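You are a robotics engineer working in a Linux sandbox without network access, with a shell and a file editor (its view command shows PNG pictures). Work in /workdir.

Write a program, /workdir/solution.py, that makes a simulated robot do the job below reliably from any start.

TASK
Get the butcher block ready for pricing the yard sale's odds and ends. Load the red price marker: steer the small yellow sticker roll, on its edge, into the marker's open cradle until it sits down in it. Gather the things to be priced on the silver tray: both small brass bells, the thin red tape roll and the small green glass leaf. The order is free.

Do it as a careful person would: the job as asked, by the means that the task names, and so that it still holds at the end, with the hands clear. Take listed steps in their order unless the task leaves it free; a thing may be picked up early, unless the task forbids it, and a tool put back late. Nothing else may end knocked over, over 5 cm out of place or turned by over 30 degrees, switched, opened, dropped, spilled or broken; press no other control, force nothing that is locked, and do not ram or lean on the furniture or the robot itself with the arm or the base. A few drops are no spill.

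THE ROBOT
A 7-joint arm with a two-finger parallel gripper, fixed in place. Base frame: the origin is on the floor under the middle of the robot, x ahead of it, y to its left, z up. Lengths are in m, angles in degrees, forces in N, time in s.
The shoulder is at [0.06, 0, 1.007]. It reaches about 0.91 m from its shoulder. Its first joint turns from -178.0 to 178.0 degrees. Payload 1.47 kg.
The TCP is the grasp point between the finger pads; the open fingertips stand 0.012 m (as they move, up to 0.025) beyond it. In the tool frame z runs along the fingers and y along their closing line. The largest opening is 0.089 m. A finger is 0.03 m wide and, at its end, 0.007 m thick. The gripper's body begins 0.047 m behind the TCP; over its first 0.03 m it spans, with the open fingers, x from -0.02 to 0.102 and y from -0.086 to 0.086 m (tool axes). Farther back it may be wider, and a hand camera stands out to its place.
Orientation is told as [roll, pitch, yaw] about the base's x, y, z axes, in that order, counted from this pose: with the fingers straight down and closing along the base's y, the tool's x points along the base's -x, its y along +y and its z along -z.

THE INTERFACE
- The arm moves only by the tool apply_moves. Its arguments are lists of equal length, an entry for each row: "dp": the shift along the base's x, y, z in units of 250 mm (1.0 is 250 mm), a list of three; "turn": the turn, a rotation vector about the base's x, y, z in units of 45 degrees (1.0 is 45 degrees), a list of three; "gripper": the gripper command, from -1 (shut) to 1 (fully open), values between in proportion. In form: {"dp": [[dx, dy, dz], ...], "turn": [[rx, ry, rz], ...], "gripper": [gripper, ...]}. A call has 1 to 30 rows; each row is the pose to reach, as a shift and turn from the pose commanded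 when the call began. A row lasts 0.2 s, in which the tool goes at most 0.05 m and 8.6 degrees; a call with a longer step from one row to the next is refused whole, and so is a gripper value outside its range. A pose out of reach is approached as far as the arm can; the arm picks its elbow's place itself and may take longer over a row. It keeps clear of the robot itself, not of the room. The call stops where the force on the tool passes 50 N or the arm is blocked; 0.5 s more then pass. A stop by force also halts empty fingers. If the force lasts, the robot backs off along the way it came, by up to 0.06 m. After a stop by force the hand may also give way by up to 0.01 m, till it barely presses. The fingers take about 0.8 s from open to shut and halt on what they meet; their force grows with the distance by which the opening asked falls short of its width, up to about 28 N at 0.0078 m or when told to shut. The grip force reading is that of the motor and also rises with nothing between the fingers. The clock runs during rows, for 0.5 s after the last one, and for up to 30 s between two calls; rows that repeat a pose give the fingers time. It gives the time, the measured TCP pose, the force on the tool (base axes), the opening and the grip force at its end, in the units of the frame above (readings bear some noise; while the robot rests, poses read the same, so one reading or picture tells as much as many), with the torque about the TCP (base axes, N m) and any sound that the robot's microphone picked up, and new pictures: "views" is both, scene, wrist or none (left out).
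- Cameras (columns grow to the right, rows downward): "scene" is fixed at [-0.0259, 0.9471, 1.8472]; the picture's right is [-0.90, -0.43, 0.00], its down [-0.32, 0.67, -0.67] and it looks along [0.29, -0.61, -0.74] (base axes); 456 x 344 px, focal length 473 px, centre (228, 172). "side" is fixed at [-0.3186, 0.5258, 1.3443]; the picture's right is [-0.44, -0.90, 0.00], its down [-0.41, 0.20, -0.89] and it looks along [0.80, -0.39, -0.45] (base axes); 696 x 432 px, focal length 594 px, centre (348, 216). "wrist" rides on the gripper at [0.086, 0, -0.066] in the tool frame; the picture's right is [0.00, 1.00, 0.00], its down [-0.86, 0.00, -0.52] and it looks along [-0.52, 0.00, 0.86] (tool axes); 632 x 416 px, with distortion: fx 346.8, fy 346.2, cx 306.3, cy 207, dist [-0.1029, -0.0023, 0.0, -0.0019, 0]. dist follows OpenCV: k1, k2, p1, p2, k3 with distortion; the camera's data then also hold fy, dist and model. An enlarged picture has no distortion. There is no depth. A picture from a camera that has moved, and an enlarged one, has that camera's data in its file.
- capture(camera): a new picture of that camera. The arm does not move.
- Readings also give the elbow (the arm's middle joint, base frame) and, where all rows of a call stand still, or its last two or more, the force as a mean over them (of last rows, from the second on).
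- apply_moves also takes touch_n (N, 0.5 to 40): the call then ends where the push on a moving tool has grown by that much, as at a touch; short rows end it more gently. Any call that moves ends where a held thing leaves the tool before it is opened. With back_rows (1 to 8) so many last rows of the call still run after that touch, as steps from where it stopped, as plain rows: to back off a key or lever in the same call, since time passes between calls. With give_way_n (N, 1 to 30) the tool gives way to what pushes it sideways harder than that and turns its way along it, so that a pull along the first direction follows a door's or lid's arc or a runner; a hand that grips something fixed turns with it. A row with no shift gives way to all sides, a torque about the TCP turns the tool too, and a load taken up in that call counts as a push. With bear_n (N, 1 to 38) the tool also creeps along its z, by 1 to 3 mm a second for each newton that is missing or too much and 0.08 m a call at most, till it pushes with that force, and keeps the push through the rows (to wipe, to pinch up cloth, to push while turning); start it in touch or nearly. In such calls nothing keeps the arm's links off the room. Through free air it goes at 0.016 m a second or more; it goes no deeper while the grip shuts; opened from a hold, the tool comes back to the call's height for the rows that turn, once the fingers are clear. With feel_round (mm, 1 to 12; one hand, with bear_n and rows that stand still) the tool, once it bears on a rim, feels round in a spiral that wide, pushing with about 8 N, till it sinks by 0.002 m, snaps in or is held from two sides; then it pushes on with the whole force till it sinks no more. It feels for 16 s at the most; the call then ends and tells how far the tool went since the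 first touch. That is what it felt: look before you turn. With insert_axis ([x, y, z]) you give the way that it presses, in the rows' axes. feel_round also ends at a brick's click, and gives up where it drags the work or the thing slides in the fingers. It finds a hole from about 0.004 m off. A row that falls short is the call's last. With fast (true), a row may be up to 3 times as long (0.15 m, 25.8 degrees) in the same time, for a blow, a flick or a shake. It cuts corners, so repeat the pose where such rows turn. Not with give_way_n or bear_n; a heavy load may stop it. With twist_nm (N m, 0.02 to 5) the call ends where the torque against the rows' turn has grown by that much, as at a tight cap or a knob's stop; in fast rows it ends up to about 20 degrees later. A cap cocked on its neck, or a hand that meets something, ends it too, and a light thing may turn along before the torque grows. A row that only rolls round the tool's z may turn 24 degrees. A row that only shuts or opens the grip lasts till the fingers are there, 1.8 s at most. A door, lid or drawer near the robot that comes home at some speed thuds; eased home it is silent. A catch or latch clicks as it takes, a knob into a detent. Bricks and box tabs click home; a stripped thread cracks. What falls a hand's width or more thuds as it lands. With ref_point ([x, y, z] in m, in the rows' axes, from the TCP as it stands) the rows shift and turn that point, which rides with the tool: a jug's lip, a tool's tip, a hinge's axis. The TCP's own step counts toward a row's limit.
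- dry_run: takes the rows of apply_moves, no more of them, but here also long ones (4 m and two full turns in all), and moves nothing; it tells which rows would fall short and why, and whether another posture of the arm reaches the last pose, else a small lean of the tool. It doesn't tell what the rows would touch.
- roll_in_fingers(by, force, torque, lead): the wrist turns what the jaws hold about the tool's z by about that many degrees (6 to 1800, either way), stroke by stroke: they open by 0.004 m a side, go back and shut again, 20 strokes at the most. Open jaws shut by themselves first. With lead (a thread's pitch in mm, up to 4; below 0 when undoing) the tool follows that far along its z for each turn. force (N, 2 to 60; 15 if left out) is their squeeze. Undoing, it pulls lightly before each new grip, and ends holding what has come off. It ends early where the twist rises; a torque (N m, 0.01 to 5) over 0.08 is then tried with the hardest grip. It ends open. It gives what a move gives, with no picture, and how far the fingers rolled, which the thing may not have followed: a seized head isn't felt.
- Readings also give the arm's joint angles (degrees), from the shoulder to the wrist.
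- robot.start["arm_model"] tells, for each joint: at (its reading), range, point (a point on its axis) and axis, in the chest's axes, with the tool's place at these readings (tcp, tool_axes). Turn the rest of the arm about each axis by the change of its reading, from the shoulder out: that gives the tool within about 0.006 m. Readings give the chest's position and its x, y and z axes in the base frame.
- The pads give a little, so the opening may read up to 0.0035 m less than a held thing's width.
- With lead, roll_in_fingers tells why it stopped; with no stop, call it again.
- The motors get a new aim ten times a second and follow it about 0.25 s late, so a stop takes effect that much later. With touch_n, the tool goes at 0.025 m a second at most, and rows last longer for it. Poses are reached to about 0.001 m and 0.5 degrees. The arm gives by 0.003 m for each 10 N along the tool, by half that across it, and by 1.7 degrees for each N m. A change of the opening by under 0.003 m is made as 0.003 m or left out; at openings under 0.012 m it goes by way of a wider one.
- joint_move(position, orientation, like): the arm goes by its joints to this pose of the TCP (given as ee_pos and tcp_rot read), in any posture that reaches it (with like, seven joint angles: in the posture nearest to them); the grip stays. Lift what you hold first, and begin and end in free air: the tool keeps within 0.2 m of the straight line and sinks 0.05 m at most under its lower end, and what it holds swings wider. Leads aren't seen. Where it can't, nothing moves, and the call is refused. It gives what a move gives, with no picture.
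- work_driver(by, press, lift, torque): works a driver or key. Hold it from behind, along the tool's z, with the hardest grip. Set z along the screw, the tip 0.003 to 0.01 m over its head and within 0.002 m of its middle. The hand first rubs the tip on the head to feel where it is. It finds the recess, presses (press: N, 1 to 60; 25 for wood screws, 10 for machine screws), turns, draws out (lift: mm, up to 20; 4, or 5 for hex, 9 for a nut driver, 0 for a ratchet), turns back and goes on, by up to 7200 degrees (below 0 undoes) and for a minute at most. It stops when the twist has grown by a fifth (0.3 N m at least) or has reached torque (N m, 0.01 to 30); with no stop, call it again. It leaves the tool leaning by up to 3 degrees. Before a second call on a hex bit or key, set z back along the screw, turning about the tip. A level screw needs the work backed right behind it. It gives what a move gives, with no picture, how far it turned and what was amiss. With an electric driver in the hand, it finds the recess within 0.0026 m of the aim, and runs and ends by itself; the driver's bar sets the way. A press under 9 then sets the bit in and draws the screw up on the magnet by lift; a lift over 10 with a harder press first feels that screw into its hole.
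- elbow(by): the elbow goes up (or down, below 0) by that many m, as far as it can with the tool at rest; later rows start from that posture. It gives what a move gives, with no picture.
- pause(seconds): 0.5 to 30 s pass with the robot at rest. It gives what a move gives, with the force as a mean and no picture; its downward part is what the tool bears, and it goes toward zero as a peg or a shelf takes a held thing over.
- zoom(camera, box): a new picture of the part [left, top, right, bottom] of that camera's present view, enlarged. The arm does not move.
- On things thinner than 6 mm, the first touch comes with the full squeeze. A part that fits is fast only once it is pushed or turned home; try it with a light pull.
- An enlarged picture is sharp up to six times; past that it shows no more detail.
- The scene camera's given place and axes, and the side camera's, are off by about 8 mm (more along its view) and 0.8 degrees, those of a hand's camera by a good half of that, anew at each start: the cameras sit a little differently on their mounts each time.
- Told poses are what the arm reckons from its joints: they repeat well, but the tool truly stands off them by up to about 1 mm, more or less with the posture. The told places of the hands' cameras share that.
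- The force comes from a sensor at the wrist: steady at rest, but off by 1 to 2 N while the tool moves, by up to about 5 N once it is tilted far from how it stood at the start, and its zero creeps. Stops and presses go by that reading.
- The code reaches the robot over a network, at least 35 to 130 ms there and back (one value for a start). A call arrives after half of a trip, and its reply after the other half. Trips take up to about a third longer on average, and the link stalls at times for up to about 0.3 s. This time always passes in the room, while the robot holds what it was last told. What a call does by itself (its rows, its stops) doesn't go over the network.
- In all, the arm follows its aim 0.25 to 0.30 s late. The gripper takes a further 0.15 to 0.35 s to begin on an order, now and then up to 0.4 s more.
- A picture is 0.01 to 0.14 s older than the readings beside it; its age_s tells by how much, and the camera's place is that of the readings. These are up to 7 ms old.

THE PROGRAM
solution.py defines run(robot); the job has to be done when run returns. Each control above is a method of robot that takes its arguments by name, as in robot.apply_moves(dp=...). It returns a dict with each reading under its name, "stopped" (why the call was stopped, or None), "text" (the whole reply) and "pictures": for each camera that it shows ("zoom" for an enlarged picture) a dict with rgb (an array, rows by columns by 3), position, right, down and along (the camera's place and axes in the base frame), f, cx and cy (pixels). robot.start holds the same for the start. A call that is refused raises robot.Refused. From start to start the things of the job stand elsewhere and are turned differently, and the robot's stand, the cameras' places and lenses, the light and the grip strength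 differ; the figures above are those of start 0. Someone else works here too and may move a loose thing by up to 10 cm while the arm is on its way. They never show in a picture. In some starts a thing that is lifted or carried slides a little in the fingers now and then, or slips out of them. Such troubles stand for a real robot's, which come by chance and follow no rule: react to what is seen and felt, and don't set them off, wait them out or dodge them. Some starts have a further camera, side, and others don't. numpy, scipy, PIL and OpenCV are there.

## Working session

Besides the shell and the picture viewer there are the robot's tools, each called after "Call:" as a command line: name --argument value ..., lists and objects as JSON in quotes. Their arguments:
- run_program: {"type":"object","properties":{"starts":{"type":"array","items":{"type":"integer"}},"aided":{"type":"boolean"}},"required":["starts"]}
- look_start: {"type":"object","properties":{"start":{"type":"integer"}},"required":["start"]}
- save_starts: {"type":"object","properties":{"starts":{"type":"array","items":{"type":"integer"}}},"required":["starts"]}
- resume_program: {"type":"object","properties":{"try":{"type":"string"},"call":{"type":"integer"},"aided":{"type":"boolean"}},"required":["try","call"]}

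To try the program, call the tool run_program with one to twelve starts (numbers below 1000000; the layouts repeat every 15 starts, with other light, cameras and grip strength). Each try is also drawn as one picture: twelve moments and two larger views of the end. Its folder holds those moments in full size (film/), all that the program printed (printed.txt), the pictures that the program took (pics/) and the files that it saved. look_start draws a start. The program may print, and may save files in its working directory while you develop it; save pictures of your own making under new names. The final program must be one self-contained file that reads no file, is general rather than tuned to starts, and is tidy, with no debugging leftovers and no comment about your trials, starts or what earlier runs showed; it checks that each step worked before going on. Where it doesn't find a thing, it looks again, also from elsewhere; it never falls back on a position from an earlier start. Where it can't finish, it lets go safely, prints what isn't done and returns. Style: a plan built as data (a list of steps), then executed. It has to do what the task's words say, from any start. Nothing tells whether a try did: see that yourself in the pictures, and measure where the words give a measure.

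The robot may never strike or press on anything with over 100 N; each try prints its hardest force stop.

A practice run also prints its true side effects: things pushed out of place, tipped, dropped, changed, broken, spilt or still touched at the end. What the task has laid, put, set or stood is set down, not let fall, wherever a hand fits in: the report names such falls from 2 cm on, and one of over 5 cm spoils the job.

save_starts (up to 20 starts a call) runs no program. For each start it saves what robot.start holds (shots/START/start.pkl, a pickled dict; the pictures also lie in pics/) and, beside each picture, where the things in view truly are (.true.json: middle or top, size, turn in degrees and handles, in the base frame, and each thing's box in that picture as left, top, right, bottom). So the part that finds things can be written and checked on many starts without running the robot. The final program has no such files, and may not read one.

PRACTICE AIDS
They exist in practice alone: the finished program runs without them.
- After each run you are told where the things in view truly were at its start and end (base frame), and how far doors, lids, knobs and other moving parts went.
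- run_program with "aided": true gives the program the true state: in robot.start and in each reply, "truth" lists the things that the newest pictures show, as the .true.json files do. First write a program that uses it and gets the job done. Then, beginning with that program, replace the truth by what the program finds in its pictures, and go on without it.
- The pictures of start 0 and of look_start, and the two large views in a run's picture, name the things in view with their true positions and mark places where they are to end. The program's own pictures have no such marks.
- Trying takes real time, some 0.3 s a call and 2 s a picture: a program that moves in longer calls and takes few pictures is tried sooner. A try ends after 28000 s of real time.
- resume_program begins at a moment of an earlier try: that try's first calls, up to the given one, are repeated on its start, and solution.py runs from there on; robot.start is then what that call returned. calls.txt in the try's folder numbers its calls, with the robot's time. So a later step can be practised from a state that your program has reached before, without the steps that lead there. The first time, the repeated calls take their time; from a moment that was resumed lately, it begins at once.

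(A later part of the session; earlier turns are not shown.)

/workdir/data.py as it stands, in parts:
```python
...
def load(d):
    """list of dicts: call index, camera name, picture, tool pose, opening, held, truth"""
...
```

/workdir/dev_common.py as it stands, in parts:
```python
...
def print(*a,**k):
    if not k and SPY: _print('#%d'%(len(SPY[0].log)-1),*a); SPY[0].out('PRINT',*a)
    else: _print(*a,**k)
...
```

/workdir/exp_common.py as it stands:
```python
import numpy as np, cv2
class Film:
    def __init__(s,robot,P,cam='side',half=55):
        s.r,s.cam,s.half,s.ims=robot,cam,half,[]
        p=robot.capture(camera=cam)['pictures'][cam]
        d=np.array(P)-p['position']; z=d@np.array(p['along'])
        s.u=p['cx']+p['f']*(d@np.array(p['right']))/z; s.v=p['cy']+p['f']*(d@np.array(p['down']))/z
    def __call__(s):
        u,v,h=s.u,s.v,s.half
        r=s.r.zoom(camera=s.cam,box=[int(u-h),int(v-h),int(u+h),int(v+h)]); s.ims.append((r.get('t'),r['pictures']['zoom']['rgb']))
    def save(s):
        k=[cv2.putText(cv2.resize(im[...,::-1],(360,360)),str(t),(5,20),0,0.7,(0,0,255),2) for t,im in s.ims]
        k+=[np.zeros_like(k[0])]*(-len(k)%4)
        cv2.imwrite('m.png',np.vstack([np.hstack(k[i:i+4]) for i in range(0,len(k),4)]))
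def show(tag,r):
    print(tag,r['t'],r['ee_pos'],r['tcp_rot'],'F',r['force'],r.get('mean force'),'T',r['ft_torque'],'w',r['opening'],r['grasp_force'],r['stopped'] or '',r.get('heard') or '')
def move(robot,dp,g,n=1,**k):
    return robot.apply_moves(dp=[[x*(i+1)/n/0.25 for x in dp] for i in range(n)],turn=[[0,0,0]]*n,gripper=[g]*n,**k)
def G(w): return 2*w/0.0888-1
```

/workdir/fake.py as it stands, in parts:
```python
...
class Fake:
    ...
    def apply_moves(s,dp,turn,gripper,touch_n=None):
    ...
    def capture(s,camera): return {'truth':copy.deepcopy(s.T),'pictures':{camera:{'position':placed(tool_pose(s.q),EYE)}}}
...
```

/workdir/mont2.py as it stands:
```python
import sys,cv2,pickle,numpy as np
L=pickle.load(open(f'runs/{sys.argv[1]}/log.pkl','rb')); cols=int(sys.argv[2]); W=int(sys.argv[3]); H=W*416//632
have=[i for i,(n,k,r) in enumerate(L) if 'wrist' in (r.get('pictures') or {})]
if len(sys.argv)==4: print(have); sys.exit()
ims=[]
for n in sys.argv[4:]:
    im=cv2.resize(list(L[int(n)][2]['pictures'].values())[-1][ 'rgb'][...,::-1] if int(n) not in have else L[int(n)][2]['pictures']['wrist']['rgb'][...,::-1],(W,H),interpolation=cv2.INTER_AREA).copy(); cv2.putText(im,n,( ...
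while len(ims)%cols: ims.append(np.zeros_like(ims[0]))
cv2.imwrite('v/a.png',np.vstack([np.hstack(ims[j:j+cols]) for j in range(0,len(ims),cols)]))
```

Call:
resume_program --try "012_start76" --call 100 --aided true

```text
start 76: the program ran to its end; ended at 864 s after 481 calls; force stops 0; side effects: none; picture: runs/017_start76/film.png
truly, at the start (base frame, m): price sticker roll middle [0.39, 0.26, 0.833], turned 0.0 degrees; price marker cradle top [0.28, 0.229, 0.854], turned 0.0 degrees; electrical tape roll middle [0.347, 0.001, 0.895], turned 0.0 degrees; silver tray middle [0.36, 0.41, 0.811], turned 0.0 degrees; small brass bell middle [0.533, 0.381, 0.819], turned 164.0 degrees; small brass bell middle [0.65, 0.115, 0.819], turned 14.0 degrees; leaf suncatcher middle [0.725, -0.065, 0.812], turned 30.0 degrees; wavy table lamp middle [0.528, 0.176, 1.14], turned 0.0 degrees; packing tape roll middle [0.345, 0.006, 0.865], turned 40.0 degrees; masking tape roll middle [0.343, 0.004, 0.823], turned 0.0 degrees; price marker plunger middle [0.28, 0.16, 0.901], slid to -0.0 (shut 0.0, open 0.014); price marker middle [0.28, 0.172, 0.842], turned 0.0 degrees; hanging rod middle [0.55, 0.078, 0.809], turned 3.0 degrees; bird suncatcher middle [0.597, 0.007, 0.812], turned 20.0 degrees; price dial middle [0.22, 0.18, 0.847], turned to 0.0 degrees (shut 0.0, open 140.0); stained glass panel middle [0.575, -0.008, 0.807], turned -4.0 degrees
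truly, at the end (base frame, m): price sticker roll middle [0.281, 0.232, 0.883], turned 0.0 degrees; price marker cradle top [0.28, 0.229, 0.854], turned 0.0 degrees; electrical tape roll middle [0.347, -0.001, 0.895], turned 92.0 degrees; silver tray middle [0.361, 0.41, 0.811], turned 0.0 degrees; small brass bell middle [0.437, 0.453, 0.824], turned -168.0 degrees; small brass bell middle [0.383, 0.455, 0.824], turned -17.0 degrees; leaf suncatcher middle [0.725, -0.065, 0.812], turned 30.0 degrees; packing tape roll middle [0.345, 0.006, 0.865], turned 40.0 degrees; masking tape roll middle [0.343, 0.004, 0.823], turned 0.0 degrees; price marker plunger middle [0.28, 0.16, 0.901], slid to -0.0 (shut 0.0, open 0.014); hanging rod middle [0.55, 0.078, 0.809], turned 3.0 degrees; price marker middle [0.28, 0.172, 0.842], turned 0.0 degrees; bird suncatcher middle [0.597, 0.007, 0.812], turned 20.0 degrees; stained glass panel middle [0.575, -0.008, 0.807], turned -4.0 degrees; price dial middle [0.22, 0.18, 0.847], turned to 0.0 degrees (shut 0.0, open 140.0); wavy table lamp middle [0.528, 0.176, 1.14], turned 0.0 degrees
truly, parts that move: price marker plunger slides from 0 (shut) to 14 (open) mm: -0 at the start, -0 to -0 on the way, -0 at the end; price dial turns from 0 (shut) to 140 (open) degrees: 0 at the start, 0 to 0 on the way, 0 at the end
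before 212.2 [0.3741, -0.0259, 0.9154] [-0.1, 0.2, 45.5] F [0.0, -0.3, 0.3] None T [0.04, -0.01, 0.0] w 0.0356 0.1  
rise 214.2 [0.3743, -0.0257, 0.9227] [-0.1, 0.1, 45.5] F [-0.3, -0.3, -0.2] None T [0.03, -0.06, -0.01] w 0.016 26.6  
{'elec': array([0.348, 0.001, 0.901, 0.   , 0.   ]), 'pack': array([3.45e-01, 6.00e-03, 8.65e-01, 4.00e+01, 0.00e+00]), 'mask': array([0.343, 0.004, 0.823, 0.   , 0.   ])}
before 217.7 [0.3803, -0.0168, 0.9155] [0.0, 0.2, 61.1] F [0.0, -0.7, -0.1] None T [0.1, -0.01, 0.0] w 0.036 0.0  
rise 219.7 [0.3799, -0.0166, 0.9222] [-0.1, 0.2, 61.0] F [-0.1, -0.4, -0.3] None T [0.05, -0.03, -0.01] w 0.0164 27.4  
{'elec': array([0.346, 0.   , 0.901, 2.   , 0.   ]), 'pack': array([3.45e-01, 6.00e-03, 8.65e-01, 4.00e+01, 0.00e+00]), 'mask': array([0.343, 0.004, 0.823, 0.   , 0.   ])}
rise clean 70 {'elec': array([ 3.45e-01, -1.00e-03,  8.95e-01,  5.00e+01,  0.00e+00]), 'pack': array([3.45e-01, 6.00e-03, 8.65e-01, 4.00e+01, 0.00e+00]), 'mask': array([0.343, 0.004, 0.823, 0.   , 0.   ])}
before 601.4 [0.3638, -0.0341, 0.9164] [-0.1, 0.2, 29.9] F [-0.1, -0.6, 0.2] None T [0.09, -0.04, -0.01] w 0.0364 0.1  
base 602.8 [0.3638, -0.0341, 0.9165] [-0.1, 0.1, 29.9] F [-0.1, -0.6, 0.2] [-0.04, -0.75, 0.29] T [0.1, -0.04, -0.01] w 0.0168 26.9  
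{'elec': array([ 3.45e-01, -2.00e-03,  8.95e-01,  5.00e+01,  0.00e+00]), 'pack': array([3.45e-01, 6.00e-03, 8.65e-01, 4.00e+01, 0.00e+00]), 'mask': array([0.343, 0.004, 0.823, 0.   , 0.   ])}
before 606.5 [0.3781, -0.0208, 0.9165] [0.0, -0.1, 54.6] F [0.1, -0.5, 0.2] None T [0.06, -0.02, 0.0] w 0.0356 0.0  
base 608.2 [0.3781, -0.0208, 0.9165] [0.0, -0.1, 54.5] F [0.0, -0.8, 0.2] [-0.03, -0.54, 0.23] T [0.09, -0.06, 0.0] w 0.0155 26.4  
{'elec': array([3.48e-01, 1.00e-03, 8.95e-01, 5.00e+01, 0.00e+00]), 'pack': array([3.45e-01, 6.00e-03, 8.65e-01, 4.00e+01, 0.00e+00]), 'mask': array([0.343, 0.004, 0.823, 0.   , 0.   ])}
base clean 60 {'elec': array([ 3.47e-01, -1.00e-03,  8.95e-01,  9.20e+01,  0.00e+00]), 'pack': array([3.45e-01, 6.00e-03, 8.65e-01, 4.00e+01, 0.00e+00]), 'mask': array([0.343, 0.004, 0.823, 0.   , 0.   ])}
```

```bash
cd /workdir && cat > exp_series.py <<'EOF'
def tape(r):
    return {x['name'][:4]:np.array(x['centre']+[x['yaw'],x['tilt']]) for x in r['truth'] if 'tape' in x['name']}
def go(robot,d,dy,g,**k):
    n=int(abs(dy)/7)+1
    return robot.apply_moves(dp=[(np.array(d)*(j+1)/n/0.25).tolist() for j in range(n)],turn=[[0,0,dy*(j+1)/n/45] for j in range(n)],gripper=[g]*n,**k)
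def bad(T,home,r):
    return 'pack' not in T or np.abs(T['pack']-home)[:2].max()>0.003 or abs(T['pack'][3]-home[3])>4 or r['stopped'] or T['elec'][4]>3
def series(robot,r,name,close,n,rng,home,height=0.0025,yaws=(45,30)):
    T=tape(robot.capture(camera='wrist'))
    for i in range(n):
        yaw=yaws[i//5%len(yaws)]; a=np.radians(yaw-90); rad=0.0375+rng.uniform(-0.0007,0.0007)
        goal=np.r_[T['elec'][:2]+rad*np.array([np.cos(a),np.sin(a)]),0.914+height+rng.uniform(-0.0004,0.0004)]
        r0=go(robot,goal-r['ee_pos'],yaw-r['tcp_rot'][2],G(0.036)); T0=T
        r=close(); T=tape(r)
        if bad(T,home,r):
            show('before',r0); show('EVENT in close %s %d yaw %.0f'%(name,i,yaw),r); print(T0['elec'].tolist()); return None
        dz=T['elec'][2]-0.895; back=np.array([0.347,0.001])-T['elec'][:2]; dy=-T['elec'][3]
        if np.abs(back).max()>0.0015 or abs(dy)>1.5:
            if dz<0.0015: r=move(robot,(0,0,0.003),-1); dz+=0.003
            arm=np.array(r['ee_pos'][:2])-T['elec'][:2]
            r=go(robot,(*(back+np.radians(dy)*np.array([-arm[1],arm[0]])),0),dy,-1)
        if dz>0.0015: r=move(robot,(0,0,0.0006-dz),-1,2)
        r=move(robot,(0,0,0),G(0.036),1,views='wrist'); T=tape(r)
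        if bad(T,home,r):
            show('EVENT in release %s %d'%(name,i),r); return None
    print(name,'clean',n,T['elec'].tolist()); return r
def start(robot):
    r=robot.pause(seconds=0.5); return r,tape(robot.capture(camera='wrist'))['pack']
EOF
cat exp_common.py exp_series.py - > solution.py <<'EOF'
def run(robot):
    rng=np.random.default_rng(2); r,home=start(robot)
    r=series(robot,r,'rise',lambda: move(robot,(0,0,0.007),-1,7,views='wrist'),70,rng,home,0.0015)
    if r: series(robot,r,'base',lambda: move(robot,(0,0,0),-1,2,views='wrist'),70,rng,home)
EOF
```

```text
(no output)
```

Call:
resume_program --try "012_start76" --call 100 --aided true

```text
start 76: the program ran to its end; ended at 993 s after 659 calls; force stops 0; side effects: tape was pushed out of place; tape is still touched; picture: runs/018_start76/film.png
truly, at the start (base frame, m): price sticker roll middle [0.39, 0.26, 0.833], turned 0.0 degrees; price marker cradle top [0.28, 0.229, 0.854], turned 0.0 degrees; electrical tape roll middle [0.347, 0.001, 0.895], turned 0.0 degrees; silver tray middle [0.36, 0.41, 0.811], turned 0.0 degrees; small brass bell middle [0.533, 0.381, 0.819], turned 164.0 degrees; small brass bell middle [0.65, 0.115, 0.819], turned 14.0 degrees; leaf suncatcher middle [0.725, -0.065, 0.812], turned 30.0 degrees; wavy table lamp middle [0.528, 0.176, 1.14], turned 0.0 degrees; packing tape roll middle [0.345, 0.006, 0.865], turned 40.0 degrees; masking tape roll middle [0.343, 0.004, 0.823], turned 0.0 degrees; price marker plunger middle [0.28, 0.16, 0.901], slid to -0.0 (shut 0.0, open 0.014); price marker middle [0.28, 0.172, 0.842], turned 0.0 degrees; hanging rod middle [0.55, 0.078, 0.809], turned 3.0 degrees; bird suncatcher middle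 [0.597, 0.007, 0.812], turned 20.0 degrees; price dial middle [0.22, 0.18, 0.847], turned to 0.0 degrees (shut 0.0, open 140.0); stained glass panel middle [0.575, -0.008, 0.807], turned -4.0 degrees
truly, at the end (base frame, m): price sticker roll middle [0.281, 0.232, 0.883], turned 0.0 degrees; price marker cradle top [0.28, 0.229, 0.854], turned 0.0 degrees; electrical tape roll middle [0.347, 0.001, 0.896], turned -2.0 degrees; silver tray middle [0.361, 0.41, 0.811], turned 0.0 degrees; small brass bell middle [0.437, 0.453, 0.824], turned -168.0 degrees; small brass bell middle [0.383, 0.455, 0.824], turned -17.0 degrees; leaf suncatcher middle [0.725, -0.065, 0.812], turned 30.0 degrees; packing tape roll middle [0.361, -0.032, 0.865], turned 80.0 degrees; masking tape roll middle [0.343, 0.003, 0.823], turned 0.0 degrees; price marker plunger middle [0.28, 0.16, 0.901], slid to -0.0 (shut 0.0, open 0.014); hanging rod middle [0.55, 0.078, 0.809], turned 3.0 degrees; price marker middle [0.28, 0.172, 0.842], turned 0.0 degrees; bird suncatcher middle [0.597, 0.007, 0.812], turned 20.0 degrees; stained glass panel middle [0.575, -0.008, 0.807], turned -4.0 degrees; price dial middle [0.22, 0.18, 0.847], turned to 0.0 degrees (shut 0.0, open 140.0); wavy table lamp middle [0.528, 0.176, 1.14], turned 0.0 degrees
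truly, parts that move: price marker plunger slides from 0 (shut) to 14 (open) mm: -0 at the start, -0 to -0 on the way, -0 at the end; price dial turns from 0 (shut) to 140 (open) degrees: 0 at the start, 0 to 0 on the way, 0 at the end
rise clean 70 [0.347, 0.001, 0.895, 0.0, 0.0]
before 990.9 [0.3734, -0.0262, 0.9169] [-0.2, 0.2, 44.9] F [-0.3, -0.8, 0.1] None T [0.12, -0.07, -0.01] w 0.036 0.0  
EVENT in close base 63 yaw 45 992.5 [0.3733, -0.0262, 0.9167] [-0.2, 0.2, 44.9] F [-0.6, -0.8, -0.3] [-0.32, -0.76, 0.02] T [0.1, -0.13, -0.01] w 0.016 26.7  
[0.347, 0.001, 0.895, 0.0, 0.0]
```

```bash
cd /workdir && awk '/#128 /,/#178 /' runs/012_start85/spy.txt | cut -c1-235; python3 mont2.py 012_start85 3 500
```

```text
   #128 joint t301.9 [0.3817, -0.0642, 0.9352] [7.9, 8.5, 84.7] F [0.1, 0.0, -0.2] w 0.0635 0.0 [36, -25, -38, 140, -24, 71, 108] dev 4.0  
   #129 joint t303.0 [0.4352, -0.1027, 0.9279] [5.0, 14.3, 64.6] F [-0.2, -0.4, -0.1] w 0.0635 0.0 [16, -6, -24, 129, -16, 67, 116] dev 2.4  
   #130 joint t304.3 [0.4815, -0.1355, 0.8633] [6.7, 14.6, 47.2] F [0.1, 0.0, -0.1] w 0.0635 0.1 [-2, 12, -12, 118, -8, 63, 124] dev 0.6  
   #131 joint t305.6 [0.6366, -0.1561, 0.8581] [-2.2, 7.5, 42.0] F [-0.4, -0.1, -0.2] w 0.0635 0.0 [-14, 32, 2, 90, -10, 60, 130] dev 3.5  
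   #132 joint t307.9 [0.7299, -0.1133, 0.9047] [0.1, -0.1, 30.0] F [0.1, -0.2, -0.1] w 0.0635 0.1 [-19, 49, 17, 57, -13, 76, 146] dev 4.8  
NOTE glass leaf [ 0.7284 -0.113   0.81   30.1886] 0.75/1.00 0.69/1.00 0.90/1.00
   #134 apply t310.3 [0.7282, -0.1133, 0.8692] [0.1, 0.0, 30.0] F [0.0, -0.3, 0.0] w 0.0635 0.1 [-19, 50, 17, 62, -13, 71, 146]   
   #135 apply t312.0 [0.7284, -0.1128, 0.8417] [0.1, 0.0, 30.0] F [-0.1, -0.1, 0.0] w 0.0635 0.0 [-19, 51, 16, 64, -13, 67, 146]   
   #136 apply t315.0 [0.7284, -0.1133, 0.8299] [0.2, 0.0, 30.0] F [-0.3, -0.3, 0.7] w 0.0641 0.5 [-19, 52, 16, 65, -13, 66, 146]  stopped in row 12: the force on the tool changed by as much as was asked; the commanded pose now lies on 
SHORT -0.0 None
   #137 apply t316.9 [0.7289, -0.1123, 0.8332] [0.1, -0.2, 30.1] F [0.9, 0.7, 3.3] w 0.0481 28.1 [-19, 51, 16, 65, -13, 66, 147]   mean force: [0.21, 0.73, 3.03]
PRINT #138 stopped in row 4: the held thing left the tool; the commanded pose is now the measured one
   #138 apply t318.4 [0.7281, -0.1132, 0.8896] [-0.1, -0.1, 30.1] F [-0.1, 0.1, -0.1] w 0.0232 1.9 [-18, 48, 15, 60, -12, 73, 146]  stopped in row 4: the held thing left the tool; the commanded pose is now the measured one stopped in r
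PRINT glass leaf: a move was stopped (stopped in row 4: the held thing left the tool; the commanded pose is now the measured one)
   #139 joint t326.9 [0.6478, -0.1193, 0.8898] [2.6, 4.4, 31.9] F [0.0, 0.1, 0.0] w 0.0 23.5 [-22, 34, 15, 83, -10, 69, 143] dev 0.6  
PRINT LOST glass leaf [ 0.6452 -0.1201  0.8667]
PRINT glass leaf: the glass leaf is no longer in the fingers
   #140 joint t329.3 [0.6447, -0.1936, 0.9446] [-3.2, 9.7, 62.4] F [0.1, -0.2, 0.1] w 0.0 22.5 [-27, 30, 16, 82, -19, 70, 111] dev 1.9  
   #141 joint t331.7 [0.6527, -0.1557, 1.035] [-6.3, 5.4, 134.8] F [-0.2, -0.1, 0.0] w 0.0 22.7 [-21, 21, 7, 81, 0, 70, 30] dev 0.3  
   #142 joint t334.0 [0.655, -0.1142, 1.1446] [0.2, 24.9, -149.9] F [0.1, 0.0, -0.2] w 0.0 22.2 [-20, 12, 3, 80, 18, 71, -50] dev 3.6  
NOTE glass leaf [ 0.7316 -0.1164  0.81   40.5265] 0.73/1.00
   #144 apply t336.7 [0.655, -0.1144, 1.1442] [0.1, 24.9, -150.1] F [0.2, -0.1, -0.1] w 0.0641 0.1 [-20, 12, 3, 80, 18, 71, -50]   mean force: [0.21, -0.05, -0.27]
   #145 joint t338.7 [0.6798, -0.184, 1.0245] [-0.1, 10.6, -151.1] F [0.2, 0.7, 0.6] w 0.0641 0.1 [-28, 30, 13, 70, 1, 74, -46] dev 1.4  
   #146 joint t340.0 [0.73, -0.116, 0.9045] [-0.1, 0.1, -139.6] F [0.2, -0.3, -0.2] w 0.0641 0.1 [-20, 50, 20, 56, -15, 76, -44] dev 1.4  
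NOTE glass leaf [ 0.7309 -0.1172  0.81   41.8918] 0.71/1.00 0.78/1.00
   #148 apply t342.2 [0.7298, -0.1169, 0.8697] [-0.1, 0.1, -138.2] F [-0.1, 0.0, 0.0] w 0.0641 0.0 [-21, 50, 20, 60, -16, 71, -45]   
   #149 apply t343.9 [0.7304, -0.1171, 0.8414] [-0.1, 0.1, -138.2] F [0.0, -0.2, 0.7] w 0.0641 0.1 [-21, 52, 19, 62, -16, 68, -44]   
   #150 apply t347.1 [0.7304, -0.1174, 0.8298] [-0.2, 0.1, -138.2] F [-0.3, 0.0, 1.0] w 0.0644 0.6 [-21, 53, 19, 63, -16, 67, -44]  stopped in row 13: the force on the tool changed by as much as was asked; the commanded pose now lies o
SHORT -0.1 None
PRINT #151 stopped in row 2: the force on the tool passed its limit at 50 N (the readings are from after the stop); the commanded pose is now the measured one
   #151 apply t349.2 [0.7321, -0.118, 0.8342] [0.3, 0.0, -138.1] F [-0.1, 0.2, 1.1] w 0.0 22.8 [-21, 53, 19, 63, -16, 67, -44]  stopped in row 2: the force on the tool passed its limit at 50 N (the readings are from after the stop); th
   #152 apply t351.0 [0.732, -0.1175, 0.8344] [0.4, 0.0, -138.1] F [0.0, -0.1, 0.2] w 0.0641 0.1 [-21, 52, 19, 63, -16, 67, -44]   mean force: [-0.01, -0.14, 0.57] | stops so far: 1, the hardest at 50 N
   #153 apply t352.7 [0.7302, -0.117, 0.909] [0.4, 0.0, -138.1] F [0.2, 0.1, -0.2] w 0.0641 0.0 [-20, 49, 19, 56, -15, 76, -45]   stops so far: 1, the hardest at 50 N
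PRINT glass leaf: the fingers shut to 0 mm on the glass leaf
   #154 apply t353.7 [0.7304, -0.1169, 0.9094] [0.4, 0.0, -138.1] F [0.0, -0.2, 0.1] w 0.0641 0.0 [-20, 49, 19, 56, -15, 76, -45]   mean force: [0.01, -0.01, -0.12] | stops so far: 1, the hardest at 50 N
   #155 joint t354.9 [0.7295, -0.1167, 0.9051] [0.4, 0.0, -138.2] F [0.2, -0.1, 0.2] w 0.0641 0.0 [-20, 49, 19, 57, -15, 76, -45] dev 2.7  stops so far: 1, the hardest at 50 N
NOTE glass leaf [ 0.7467 -0.13    0.81   41.2362] 0.86/1.00
NOTE glass leaf [ 0.7467 -0.13    0.81   41.2362] 0.86/1.00
   #157 apply t356.4 [0.7295, -0.1164, 0.905] [0.4, 0.0, -138.1] F [0.1, 0.0, 0.2] w 0.0641 0.1 [-20, 49, 19, 57, -15, 76, -45]   mean force: [0.13, -0.05, 0.16] | stops so far: 1, the hardest at 50 N
   #158 joint t357.5 [0.7285, -0.1266, 0.9048] [0.0, -0.3, -138.6] F [0.1, 0.0, 0.2] w 0.0641 0.0 [-20, 50, 19, 56, -15, 77, -46] dev 3.7  stops so far: 1, the hardest at 50 N
NOTE glass leaf [ 0.7466 -0.1298  0.81   41.3657] 0.85/1.00 0.88/1.00
   #160 apply t359.8 [0.7369, -0.1274, 0.8685] [0.0, -0.3, -138.6] F [0.2, -0.1, 0.3] w 0.0641 0.0 [-20, 54, 18, 55, -15, 74, -46]   stops so far: 1, the hardest at 50 N
   #161 apply t361.5 [0.7438, -0.1291, 0.8408] [0.0, -0.3, -138.6] F [0.1, -0.4, -0.1] w 0.0641 0.0 [-19, 57, 18, 53, -16, 72, -46]   stops so far: 1, the hardest at 50 N
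   #162 apply t364.6 [0.7463, -0.1303, 0.83] [-0.1, -0.3, -138.6] F [-0.2, -0.1, 0.5] w 0.0641 0.6 [-19, 59, 17, 52, -16, 72, -46]  stopped in row 13: the force on the tool changed by as much as was asked; the commanded pose now lies o
SHORT 0.1 None
   #163 apply t366.4 [0.7469, -0.13, 0.8343] [0.3, 0.1, -138.5] F [-0.5, 0.0, 6.2] w 0.0 22.8 [-19, 58, 17, 53, -16, 71, -46]   mean force: [-0.74, 0.29, 4.42] | stops so far: 1, the hardest at 50 N
   #164 apply t368.6 [0.7471, -0.1296, 0.8341] [0.2, 0.0, -138.5] F [-0.1, 0.1, 0.1] w 0.0635 0.0 [-19, 58, 17, 52, -16, 71, -46]   mean force: [0.01, -0.07, 0.55] | stops so far: 1, the hardest at 50 N
   #165 apply t370.3 [0.7275, -0.1259, 0.9041] [0.2, 0.0, -138.5] F [0.1, 0.1, -0.2] w 0.0635 0.1 [-20, 49, 18, 57, -14, 76, -46]   stops so far: 1, the hardest at 50 N
PRINT glass leaf: the fingers shut to 0 mm on the glass leaf
   #166 apply t371.3 [0.7275, -0.126, 0.9046] [0.2, 0.0, -138.5] F [-0.1, 0.0, -0.2] w 0.0635 0.1 [-20, 49, 18, 57, -14, 76, -46]   mean force: [-0.16, -0.04, -0.08] | stops so far: 1, the hardest at 50 N
   #167 joint t372.4 [0.7275, -0.126, 0.9046] [0.2, 0.0, -138.5] F [-0.2, -0.1, -0.1] w 0.0635 0.0 [-20, 49, 18, 57, -14, 76, -46] dev 4.8  stops so far: 1, the hardest at 50 N
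NOTE glass leaf [ 0.7533 -0.1391  0.81   41.6321] 0.86/1.00
NOTE glass leaf [ 0.7533 -0.1391  0.81   41.6321] 0.86/1.00
   #169 apply t375.1 [0.7432, -0.1372, 0.8692] [0.2, 0.0, -138.5] F [0.0, 0.1, 0.0] w 0.0635 0.0 [-19, 56, 17, 51, -15, 75, -47]   stops so far: 1, the hardest at 50 N
   #170 apply t376.8 [0.75, -0.1383, 0.841] [0.2, 0.0, -138.5] F [0.0, 0.1, 0.0] w 0.0635 0.1 [-19, 59, 17, 49, -15, 73, -47]   stops so far: 1, the hardest at 50 N
   #171 apply t379.8 [0.7532, -0.1394, 0.8303] [0.2, 0.0, -138.5] F [0.0, 0.1, 0.5] w 0.0635 0.4 [-18, 61, 16, 47, -15, 73, -48]  stopped in row 12: the force on the tool changed by as much as was asked; the commanded pose now lies on 
SHORT 0.4 None
   #172 apply t381.6 [0.7538, -0.1398, 0.8341] [0.3, 0.3, -138.5] F [-1.2, 0.2, 5.7] w 0.0 22.3 [-18, 61, 16, 47, -15, 73, -48]   mean force: [-0.71, 0.3, 3.96] | stops so far: 1, the hardest at 50 N
   #173 apply t384.0 [0.7536, -0.1402, 0.834] [0.2, 0.2, -138.5] F [0.1, -0.4, 0.2] w 0.0635 0.0 [-18, 61, 16, 46, -15, 74, -48]   mean force: [0.08, -0.25, 0.55] | heard: thud, thud | stops so far: 1, the hardest at 50 N
   #174 apply t385.9 [0.7343, -0.1355, 0.905] [-0.1, 0.0, -138.5] F [0.2, 0.1, 0.2] w 0.0635 0.0 [-20, 52, 17, 51, -14, 78, -48]   stops so far: 1, the hardest at 50 N
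PRINT glass leaf: the fingers shut to 0 mm on the glass leaf
   #175 apply t386.9 [0.7344, -0.1354, 0.9052] [-0.1, 0.0, -138.5] F [0.0, 0.2, -0.2] w 0.0635 0.0 [-20, 52, 17, 51, -14, 78, -48]   mean force: [-0.03, 0.15, -0.11] | stops so far: 1, the hardest at 50 N
   #176 joint t388.1 [0.7331, -0.1359, 0.9051] [0.0, 0.0, -138.5] F [0.1, 0.4, -0.4] w 0.0635 0.0 [-21, 52, 20, 52, -16, 78, -46] dev 2.0  stops so far: 1, the hardest at 50 N
PRINT LOST glass leaf [ 0.7533 -0.1391  0.81  ]
   #178 joint t391.2 [0.7207, -0.1369, 1.0132] [-1.3, 18.3, -141.8] F [0.1, 0.0, -0.3] w 0.0635 0.0 [-23, 34, 10, 67, 10, 70, -56] dev 1.0  stops so far: 1, the hardest at 50 N
[0, 7, 10, 19, 23, 30, 38, 44, 52, 63, 69, 80, 92, 99, 105, 117, 123, 133, 143, 147, 156, 159, 168, 177, 180, 183, 185, 187, 189, 196, 200, 203, 205, 208, 210, 213, 216, 219, 221, 224, 227, 230, 232, 235]
```

```bash
cd /workdir && python3 mont2.py 012_start85 3 560 133 143 147 156 168 177
```

```text
(no output)
```

View /workdir/v/a.png

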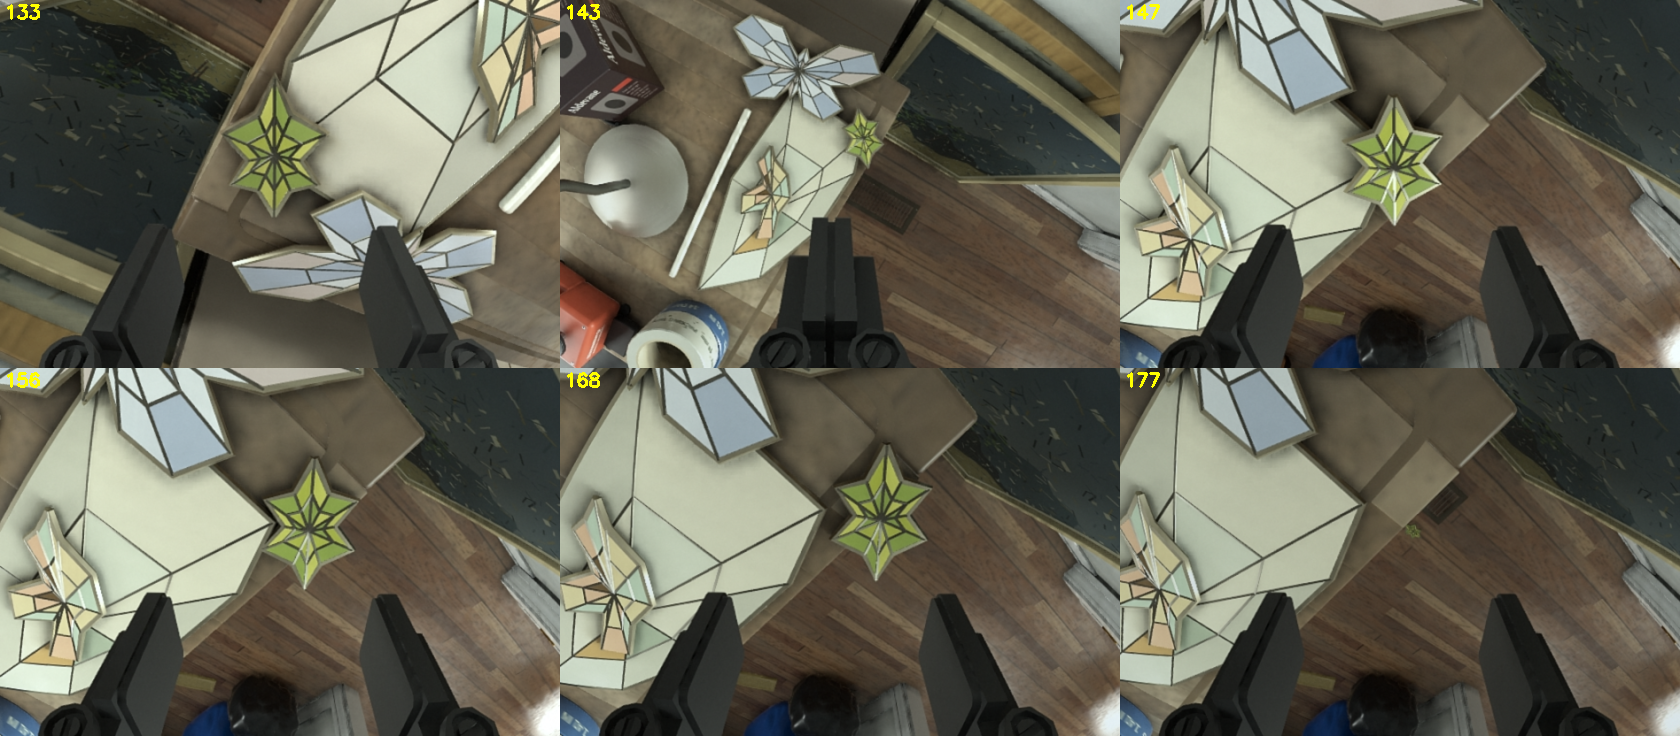

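```bash
cd /workdir && for f in runs/009*/spy.txt runs/010*/spy.txt runs/011*/spy.txt runs/012*/spy.txt; do echo -n "$(basename $(dirname $f)): "; grep -i '^ *SHORT\|short' $f | grep -v None | awk '{printf "%s %s%s | ",$2,substr($3,1,3),substr($4,1,1)}' | cut -c1-150; echo; done | grep -v '^$' | head -40; python3 - <<'EOF'
import json,glob
f=sorted(glob.glob('/workdir/shots/*/**/*.true.json',recursive=True)+glob.glob('/workdir/pics/*.true.json'))
seen=set()
for x in f:
    d=json.load(open(x)); d=d if isinstance(d,list) else d.get('things',d)
    for t in d:
        if t['name'] not in seen:
            seen.add(t['name']); print({k:v for k,v in t.items() if k!='box'})
EOF
```

```text
009_start17: 
009_start18: 
009_start24: 
009_start29: 
010_start30: 
010_start31: 
010_start34: 
010_start35: 
010_start36: 
010_start37: 
010_start38: 
010_start40: 
010_start41: 
010_start42: 
010_start43: 
010_start51: 
011_start60: 11.1 stir | -0.2 firb | 7.9 secb | 0.0 redt | 2.6 glal | 
011_start62: 0.7 stir | 8.4 firb | -0.2 secb | 3.9 redt | 9.3 glal | 
011_start66: 6.9 stir | -0.3 firb | 6.0 secb | 7.7 redt | 10.1 glal | 
011_start69: 0.5 stir | -0.1 firb | 0.4 secb | -0.0 redt | 4.6 glal | 
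012_start76: 0.8 stir | 0.0 firb | -0.2 secb | -1.9 redt | -0.1 glal | 
012_start78: 0.2 stir | -0.0 firb | 0.1 secb | -0.2 redt | 0.2 glal | 
012_start79: 0.4 stir | -0.3 firb | 0.1 secb | 0.2 redt | 0.4 glal | 
012_start80: 0.7 stir | -0.3 firb | -0.2 secb | -0.0 redt | -0.1 glal | 
012_start81: 0.4 stir | -0.2 firb | 4.1 secb | 0.9 redt | 2.2 glal | 
012_start82: 0.4 stir | 3.9 firb | 0.3 secb | -0.2 redt | 0.1 glal | 
012_start83: 0.6 stir | 0.0 firb | -0.4 secb | 0.4 redt | 0.3 glal | 
012_start85: 0.2 stir | -0.3 firb | 4.0 secb | 0.3 redt | 
012_start86: 0.6 stir | 0.0 firb | 0.0 secb | -0.3 redt | 0.1 glal | 
012_start87: 0.4 stir | 0.1 firb | 0.0 secb | 0.0 redt | 1.6 glal | 
012_start88: 0.5 stir | 0.2 firb | -0.3 secb | -0.1 redt | 1.3 glal | 
012_start89: 0.4 stir | 0.0 firb | -0.4 secb | 0.3 redt | -0.2 glal | 
{'name': 'price sticker roll', 'centre': [0.39, 0.26, 0.833], 'size': [0.03, 0.057, 0.057], 'yaw': 0.0, 'tilt': 0, 'foot_top_z': [0.805, 0.862]}
{'name': 'price marker cradle', 'top': [0.28, 0.229, 0.854], 'size': [0.034, 0.06], 'yaw': 0.0}
{'name': 'electrical tape roll', 'centre': [0.347, 0.001, 0.895], 'size': [0.092, 0.088, 0.012], 'yaw': 0.0, 'tilt': 0, 'foot_top_z': [0.889, 0.901]}
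{'name': 'silver tray', 'centre': [0.36, 0.41, 0.811], 'size': [0.22, 0.16, 0.012], 'yaw': 0.0, 'tilt': 0, 'foot_top_z': [0.805, 0.817]}
{'name': 'small brass bell', 'centre': [0.514, 0.438, 0.819], 'size': [0.032, 0.032, 0.028], 'yaw': 42.0, 'tilt': 0, 'foot_top_z': [0.805, 0.833]}
{'name': 'leaf suncatcher', 'centre': [0.725, -0.065, 0.812], 'size': [0.08, 0.052, 0.005], 'yaw': 30.0, 'tilt': 0, 'foot_top_z': [0.81, 0.815]}
{'name': 'packing tape roll', 'centre': [0.345, 0.006, 0.865], 'size': [0.112, 0.107, 0.048], 'yaw': 40.0, 'tilt': 0, 'foot_top_z': [0.841, 0.889]}
{'name': 'wavy table lamp', 'centre': [0.528, 0.176, 1.14], 'size': [0.293, 0.293, 0.668], 'yaw': 0.0, 'tilt': 1, 'foot_top_z': [0.803, 1.478]}
{'name': 'masking tape roll', 'centre': [0.343, 0.004, 0.823], 'size': [0.116, 0.11, 0.036], 'yaw': 0.0, 'tilt': 0, 'foot_top_z': [0.805, 0.841]}
{'name': 'price marker plunger', 'centre': [0.28, 0.16, 0.901], 'handles': [[0.28, 0.16, 0.905]], 'moves': 'slides', 'axis': [0.0, 0.0, -1.0], 'now': -0.0, 'shut_open': [0.0, 0.014]}
{'name': 'price marker', 'centre': [0.28, 0.172, 0.842], 'size': [0.1, 0.184, 0.075], 'yaw': 0.0, 'tilt': 0, 'foot_top_z': [0.805, 0.88]}
{'name': 'hanging rod', 'centre': [0.55, 0.078, 0.809], 'size': [0.27, 0.009, 0.009], 'yaw': 3.0, 'tilt': 0, 'foot_top_z': [0.805, 0.814]}
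{'name': 'bird suncatcher', 'centre': [0.597, 0.007, 0.812], 'size': [0.13, 0.065, 0.005], 'yaw': 20.0, 'tilt': 0, 'foot_top_z': [0.81, 0.815]}
{'name': 'price dial', 'centre': [0.22, 0.18, 0.847], 'handles': [[0.217, 0.18, 0.847]], 'moves': 'turns', 'axis': [1.0, 0.0, 0.0], 'pivot': [0.229, 0.18, 0.847], 'now': 0.0, 'shut_open': [0.0, 140.0]}
{'name': 'stained glass panel', 'centre': [0.575, -0.008, 0.807], 'size': [0.32, 0.137, 0.005], 'yaw': -4.0, 'tilt': 0, 'foot_top_z': [0.805, 0.81]}
{'name': 'clock box', 'centre': [0.649, 0.241, 0.862], 'size': [0.15, 0.085, 0.115], 'yaw': 62.0, 'tilt': 0, 'foot_top_z': [0.805, 0.92]}
{'name': 'butterfly suncatcher', 'centre': [0.35, -0.363, 0.811], 'size': [0.107, 0.206, 0.005], 'yaw': -78.0, 'tilt': 4, 'foot_top_z': [0.805, 0.817]}
```

```bash
cd /workdir && cat runs/009*/spy.txt runs/01[012]*/spy.txt | grep apply | grep 'mean force' | awk '{for(i=1;i<=NF;i++) if($i=="w" && $(i+2)>15) printf "%.3f\n",$(i+1)}' | sort | uniq -c | tr '\n' ';'; echo; cat runs/009*/spy.txt runs/01[012]*/spy.txt | grep 'apply\|joint' | awk '{for(i=1;i<=NF;i++) if($i=="w" && $(i+2)>15) printf "%.3f\n",$(i+1)}' | sort | uniq -c | tr '\n' ';'; grep -n 'grip\b' src/*.py | cut -c1-150
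```

```text
      3 0.000;     30 0.016;      2 0.017;      4 0.029;     90 0.030;      5 0.031;     30 0.048;      1 0.051;      1 0.052;
      8 0.000;     10 0.015;    259 0.016;     25 0.017;      2 0.024;     22 0.025;     23 0.026;      7 0.027;     53 0.028;     67 0.029;    764 0.030;     50 0.031;    397 0.048;      8 0.051;     25 0.052;src/20_drive.py:30:    def grip(self, opening):
src/30_things.py:11:Shape = namedtuple("Shape", "solids period look grip bulk fallen tall", defaults=(None, (), None, False))
src/30_things.py:13:round), its look and its grip, the balls that enclose it when carried, and its shape once fallen over."""
src/30_things.py:113:        if self.shape.grip:
src/30_things.py:120:    grip, poses, costs = thing.shape.grip, [], []
src/30_things.py:121:    tip = tip_depth(grip.opening if grip.beyond else grip.width)
src/30_things.py:122:    for yaw, lean, aside in product(grip.yaws, grip.leans, {-grip.aside, grip.aside}):
src/30_things.py:124:        pinch = placed(hand, (np.clip(lean / 20, -1, 1) * grip.corner, aside, tip))
src/30_things.py:126:        poses.append(thing.pose @ shifted(hand, (-pinch[0], -pinch[1], grip.height - lowest[2])))
src/30_things.py:127:        costs.append(grip.lean_cost * (lean / 10) ** 2)
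src/45_sight.py:73:        if tray and thing.shape.grip and z < TABLE + 0.01 and (np.abs(tray.local(thing.place[:3])[:2]) < TRAY_ROOM).all():
src/45_sight.py:77:        if thing.shape.grip and (lines @ lines.T).min() < 0.93:
src/45_sight.py:103:        rivals = [other for other in self.others(name) if not other.shape.grip or other.shape.look.colour == shape.look.colour]
src/45_sight.py:181:        opening = thing.shape.grip.opening
src/50_job.py:49:        if self.load and self.arm.opening < 0.45 * self.load.shape.grip.width:
src/50_job.py:238:            self.arm.grip(thing.shape.grip.opening)
src/50_job.py:244:        grip = thing.shape.grip
src/50_job.py:246:        short = self.lower(goal, back, grip.beyond, thing.place[:3])
src/50_job.py:249:            raise Trouble(f"the fingers met something {short * 1000:.0f} mm short of their grip on the {name}")
src/50_job.py:250:        self.arm.grip(0)
src/50_job.py:252:        if not 0.6 * grip.width < width < grip.width + 0.005:
src/50_job.py:253:            self.arm.grip(grip.opening)
src/50_job.py:338:        self.arm.grip(self.arm.opening + 0.015)
```

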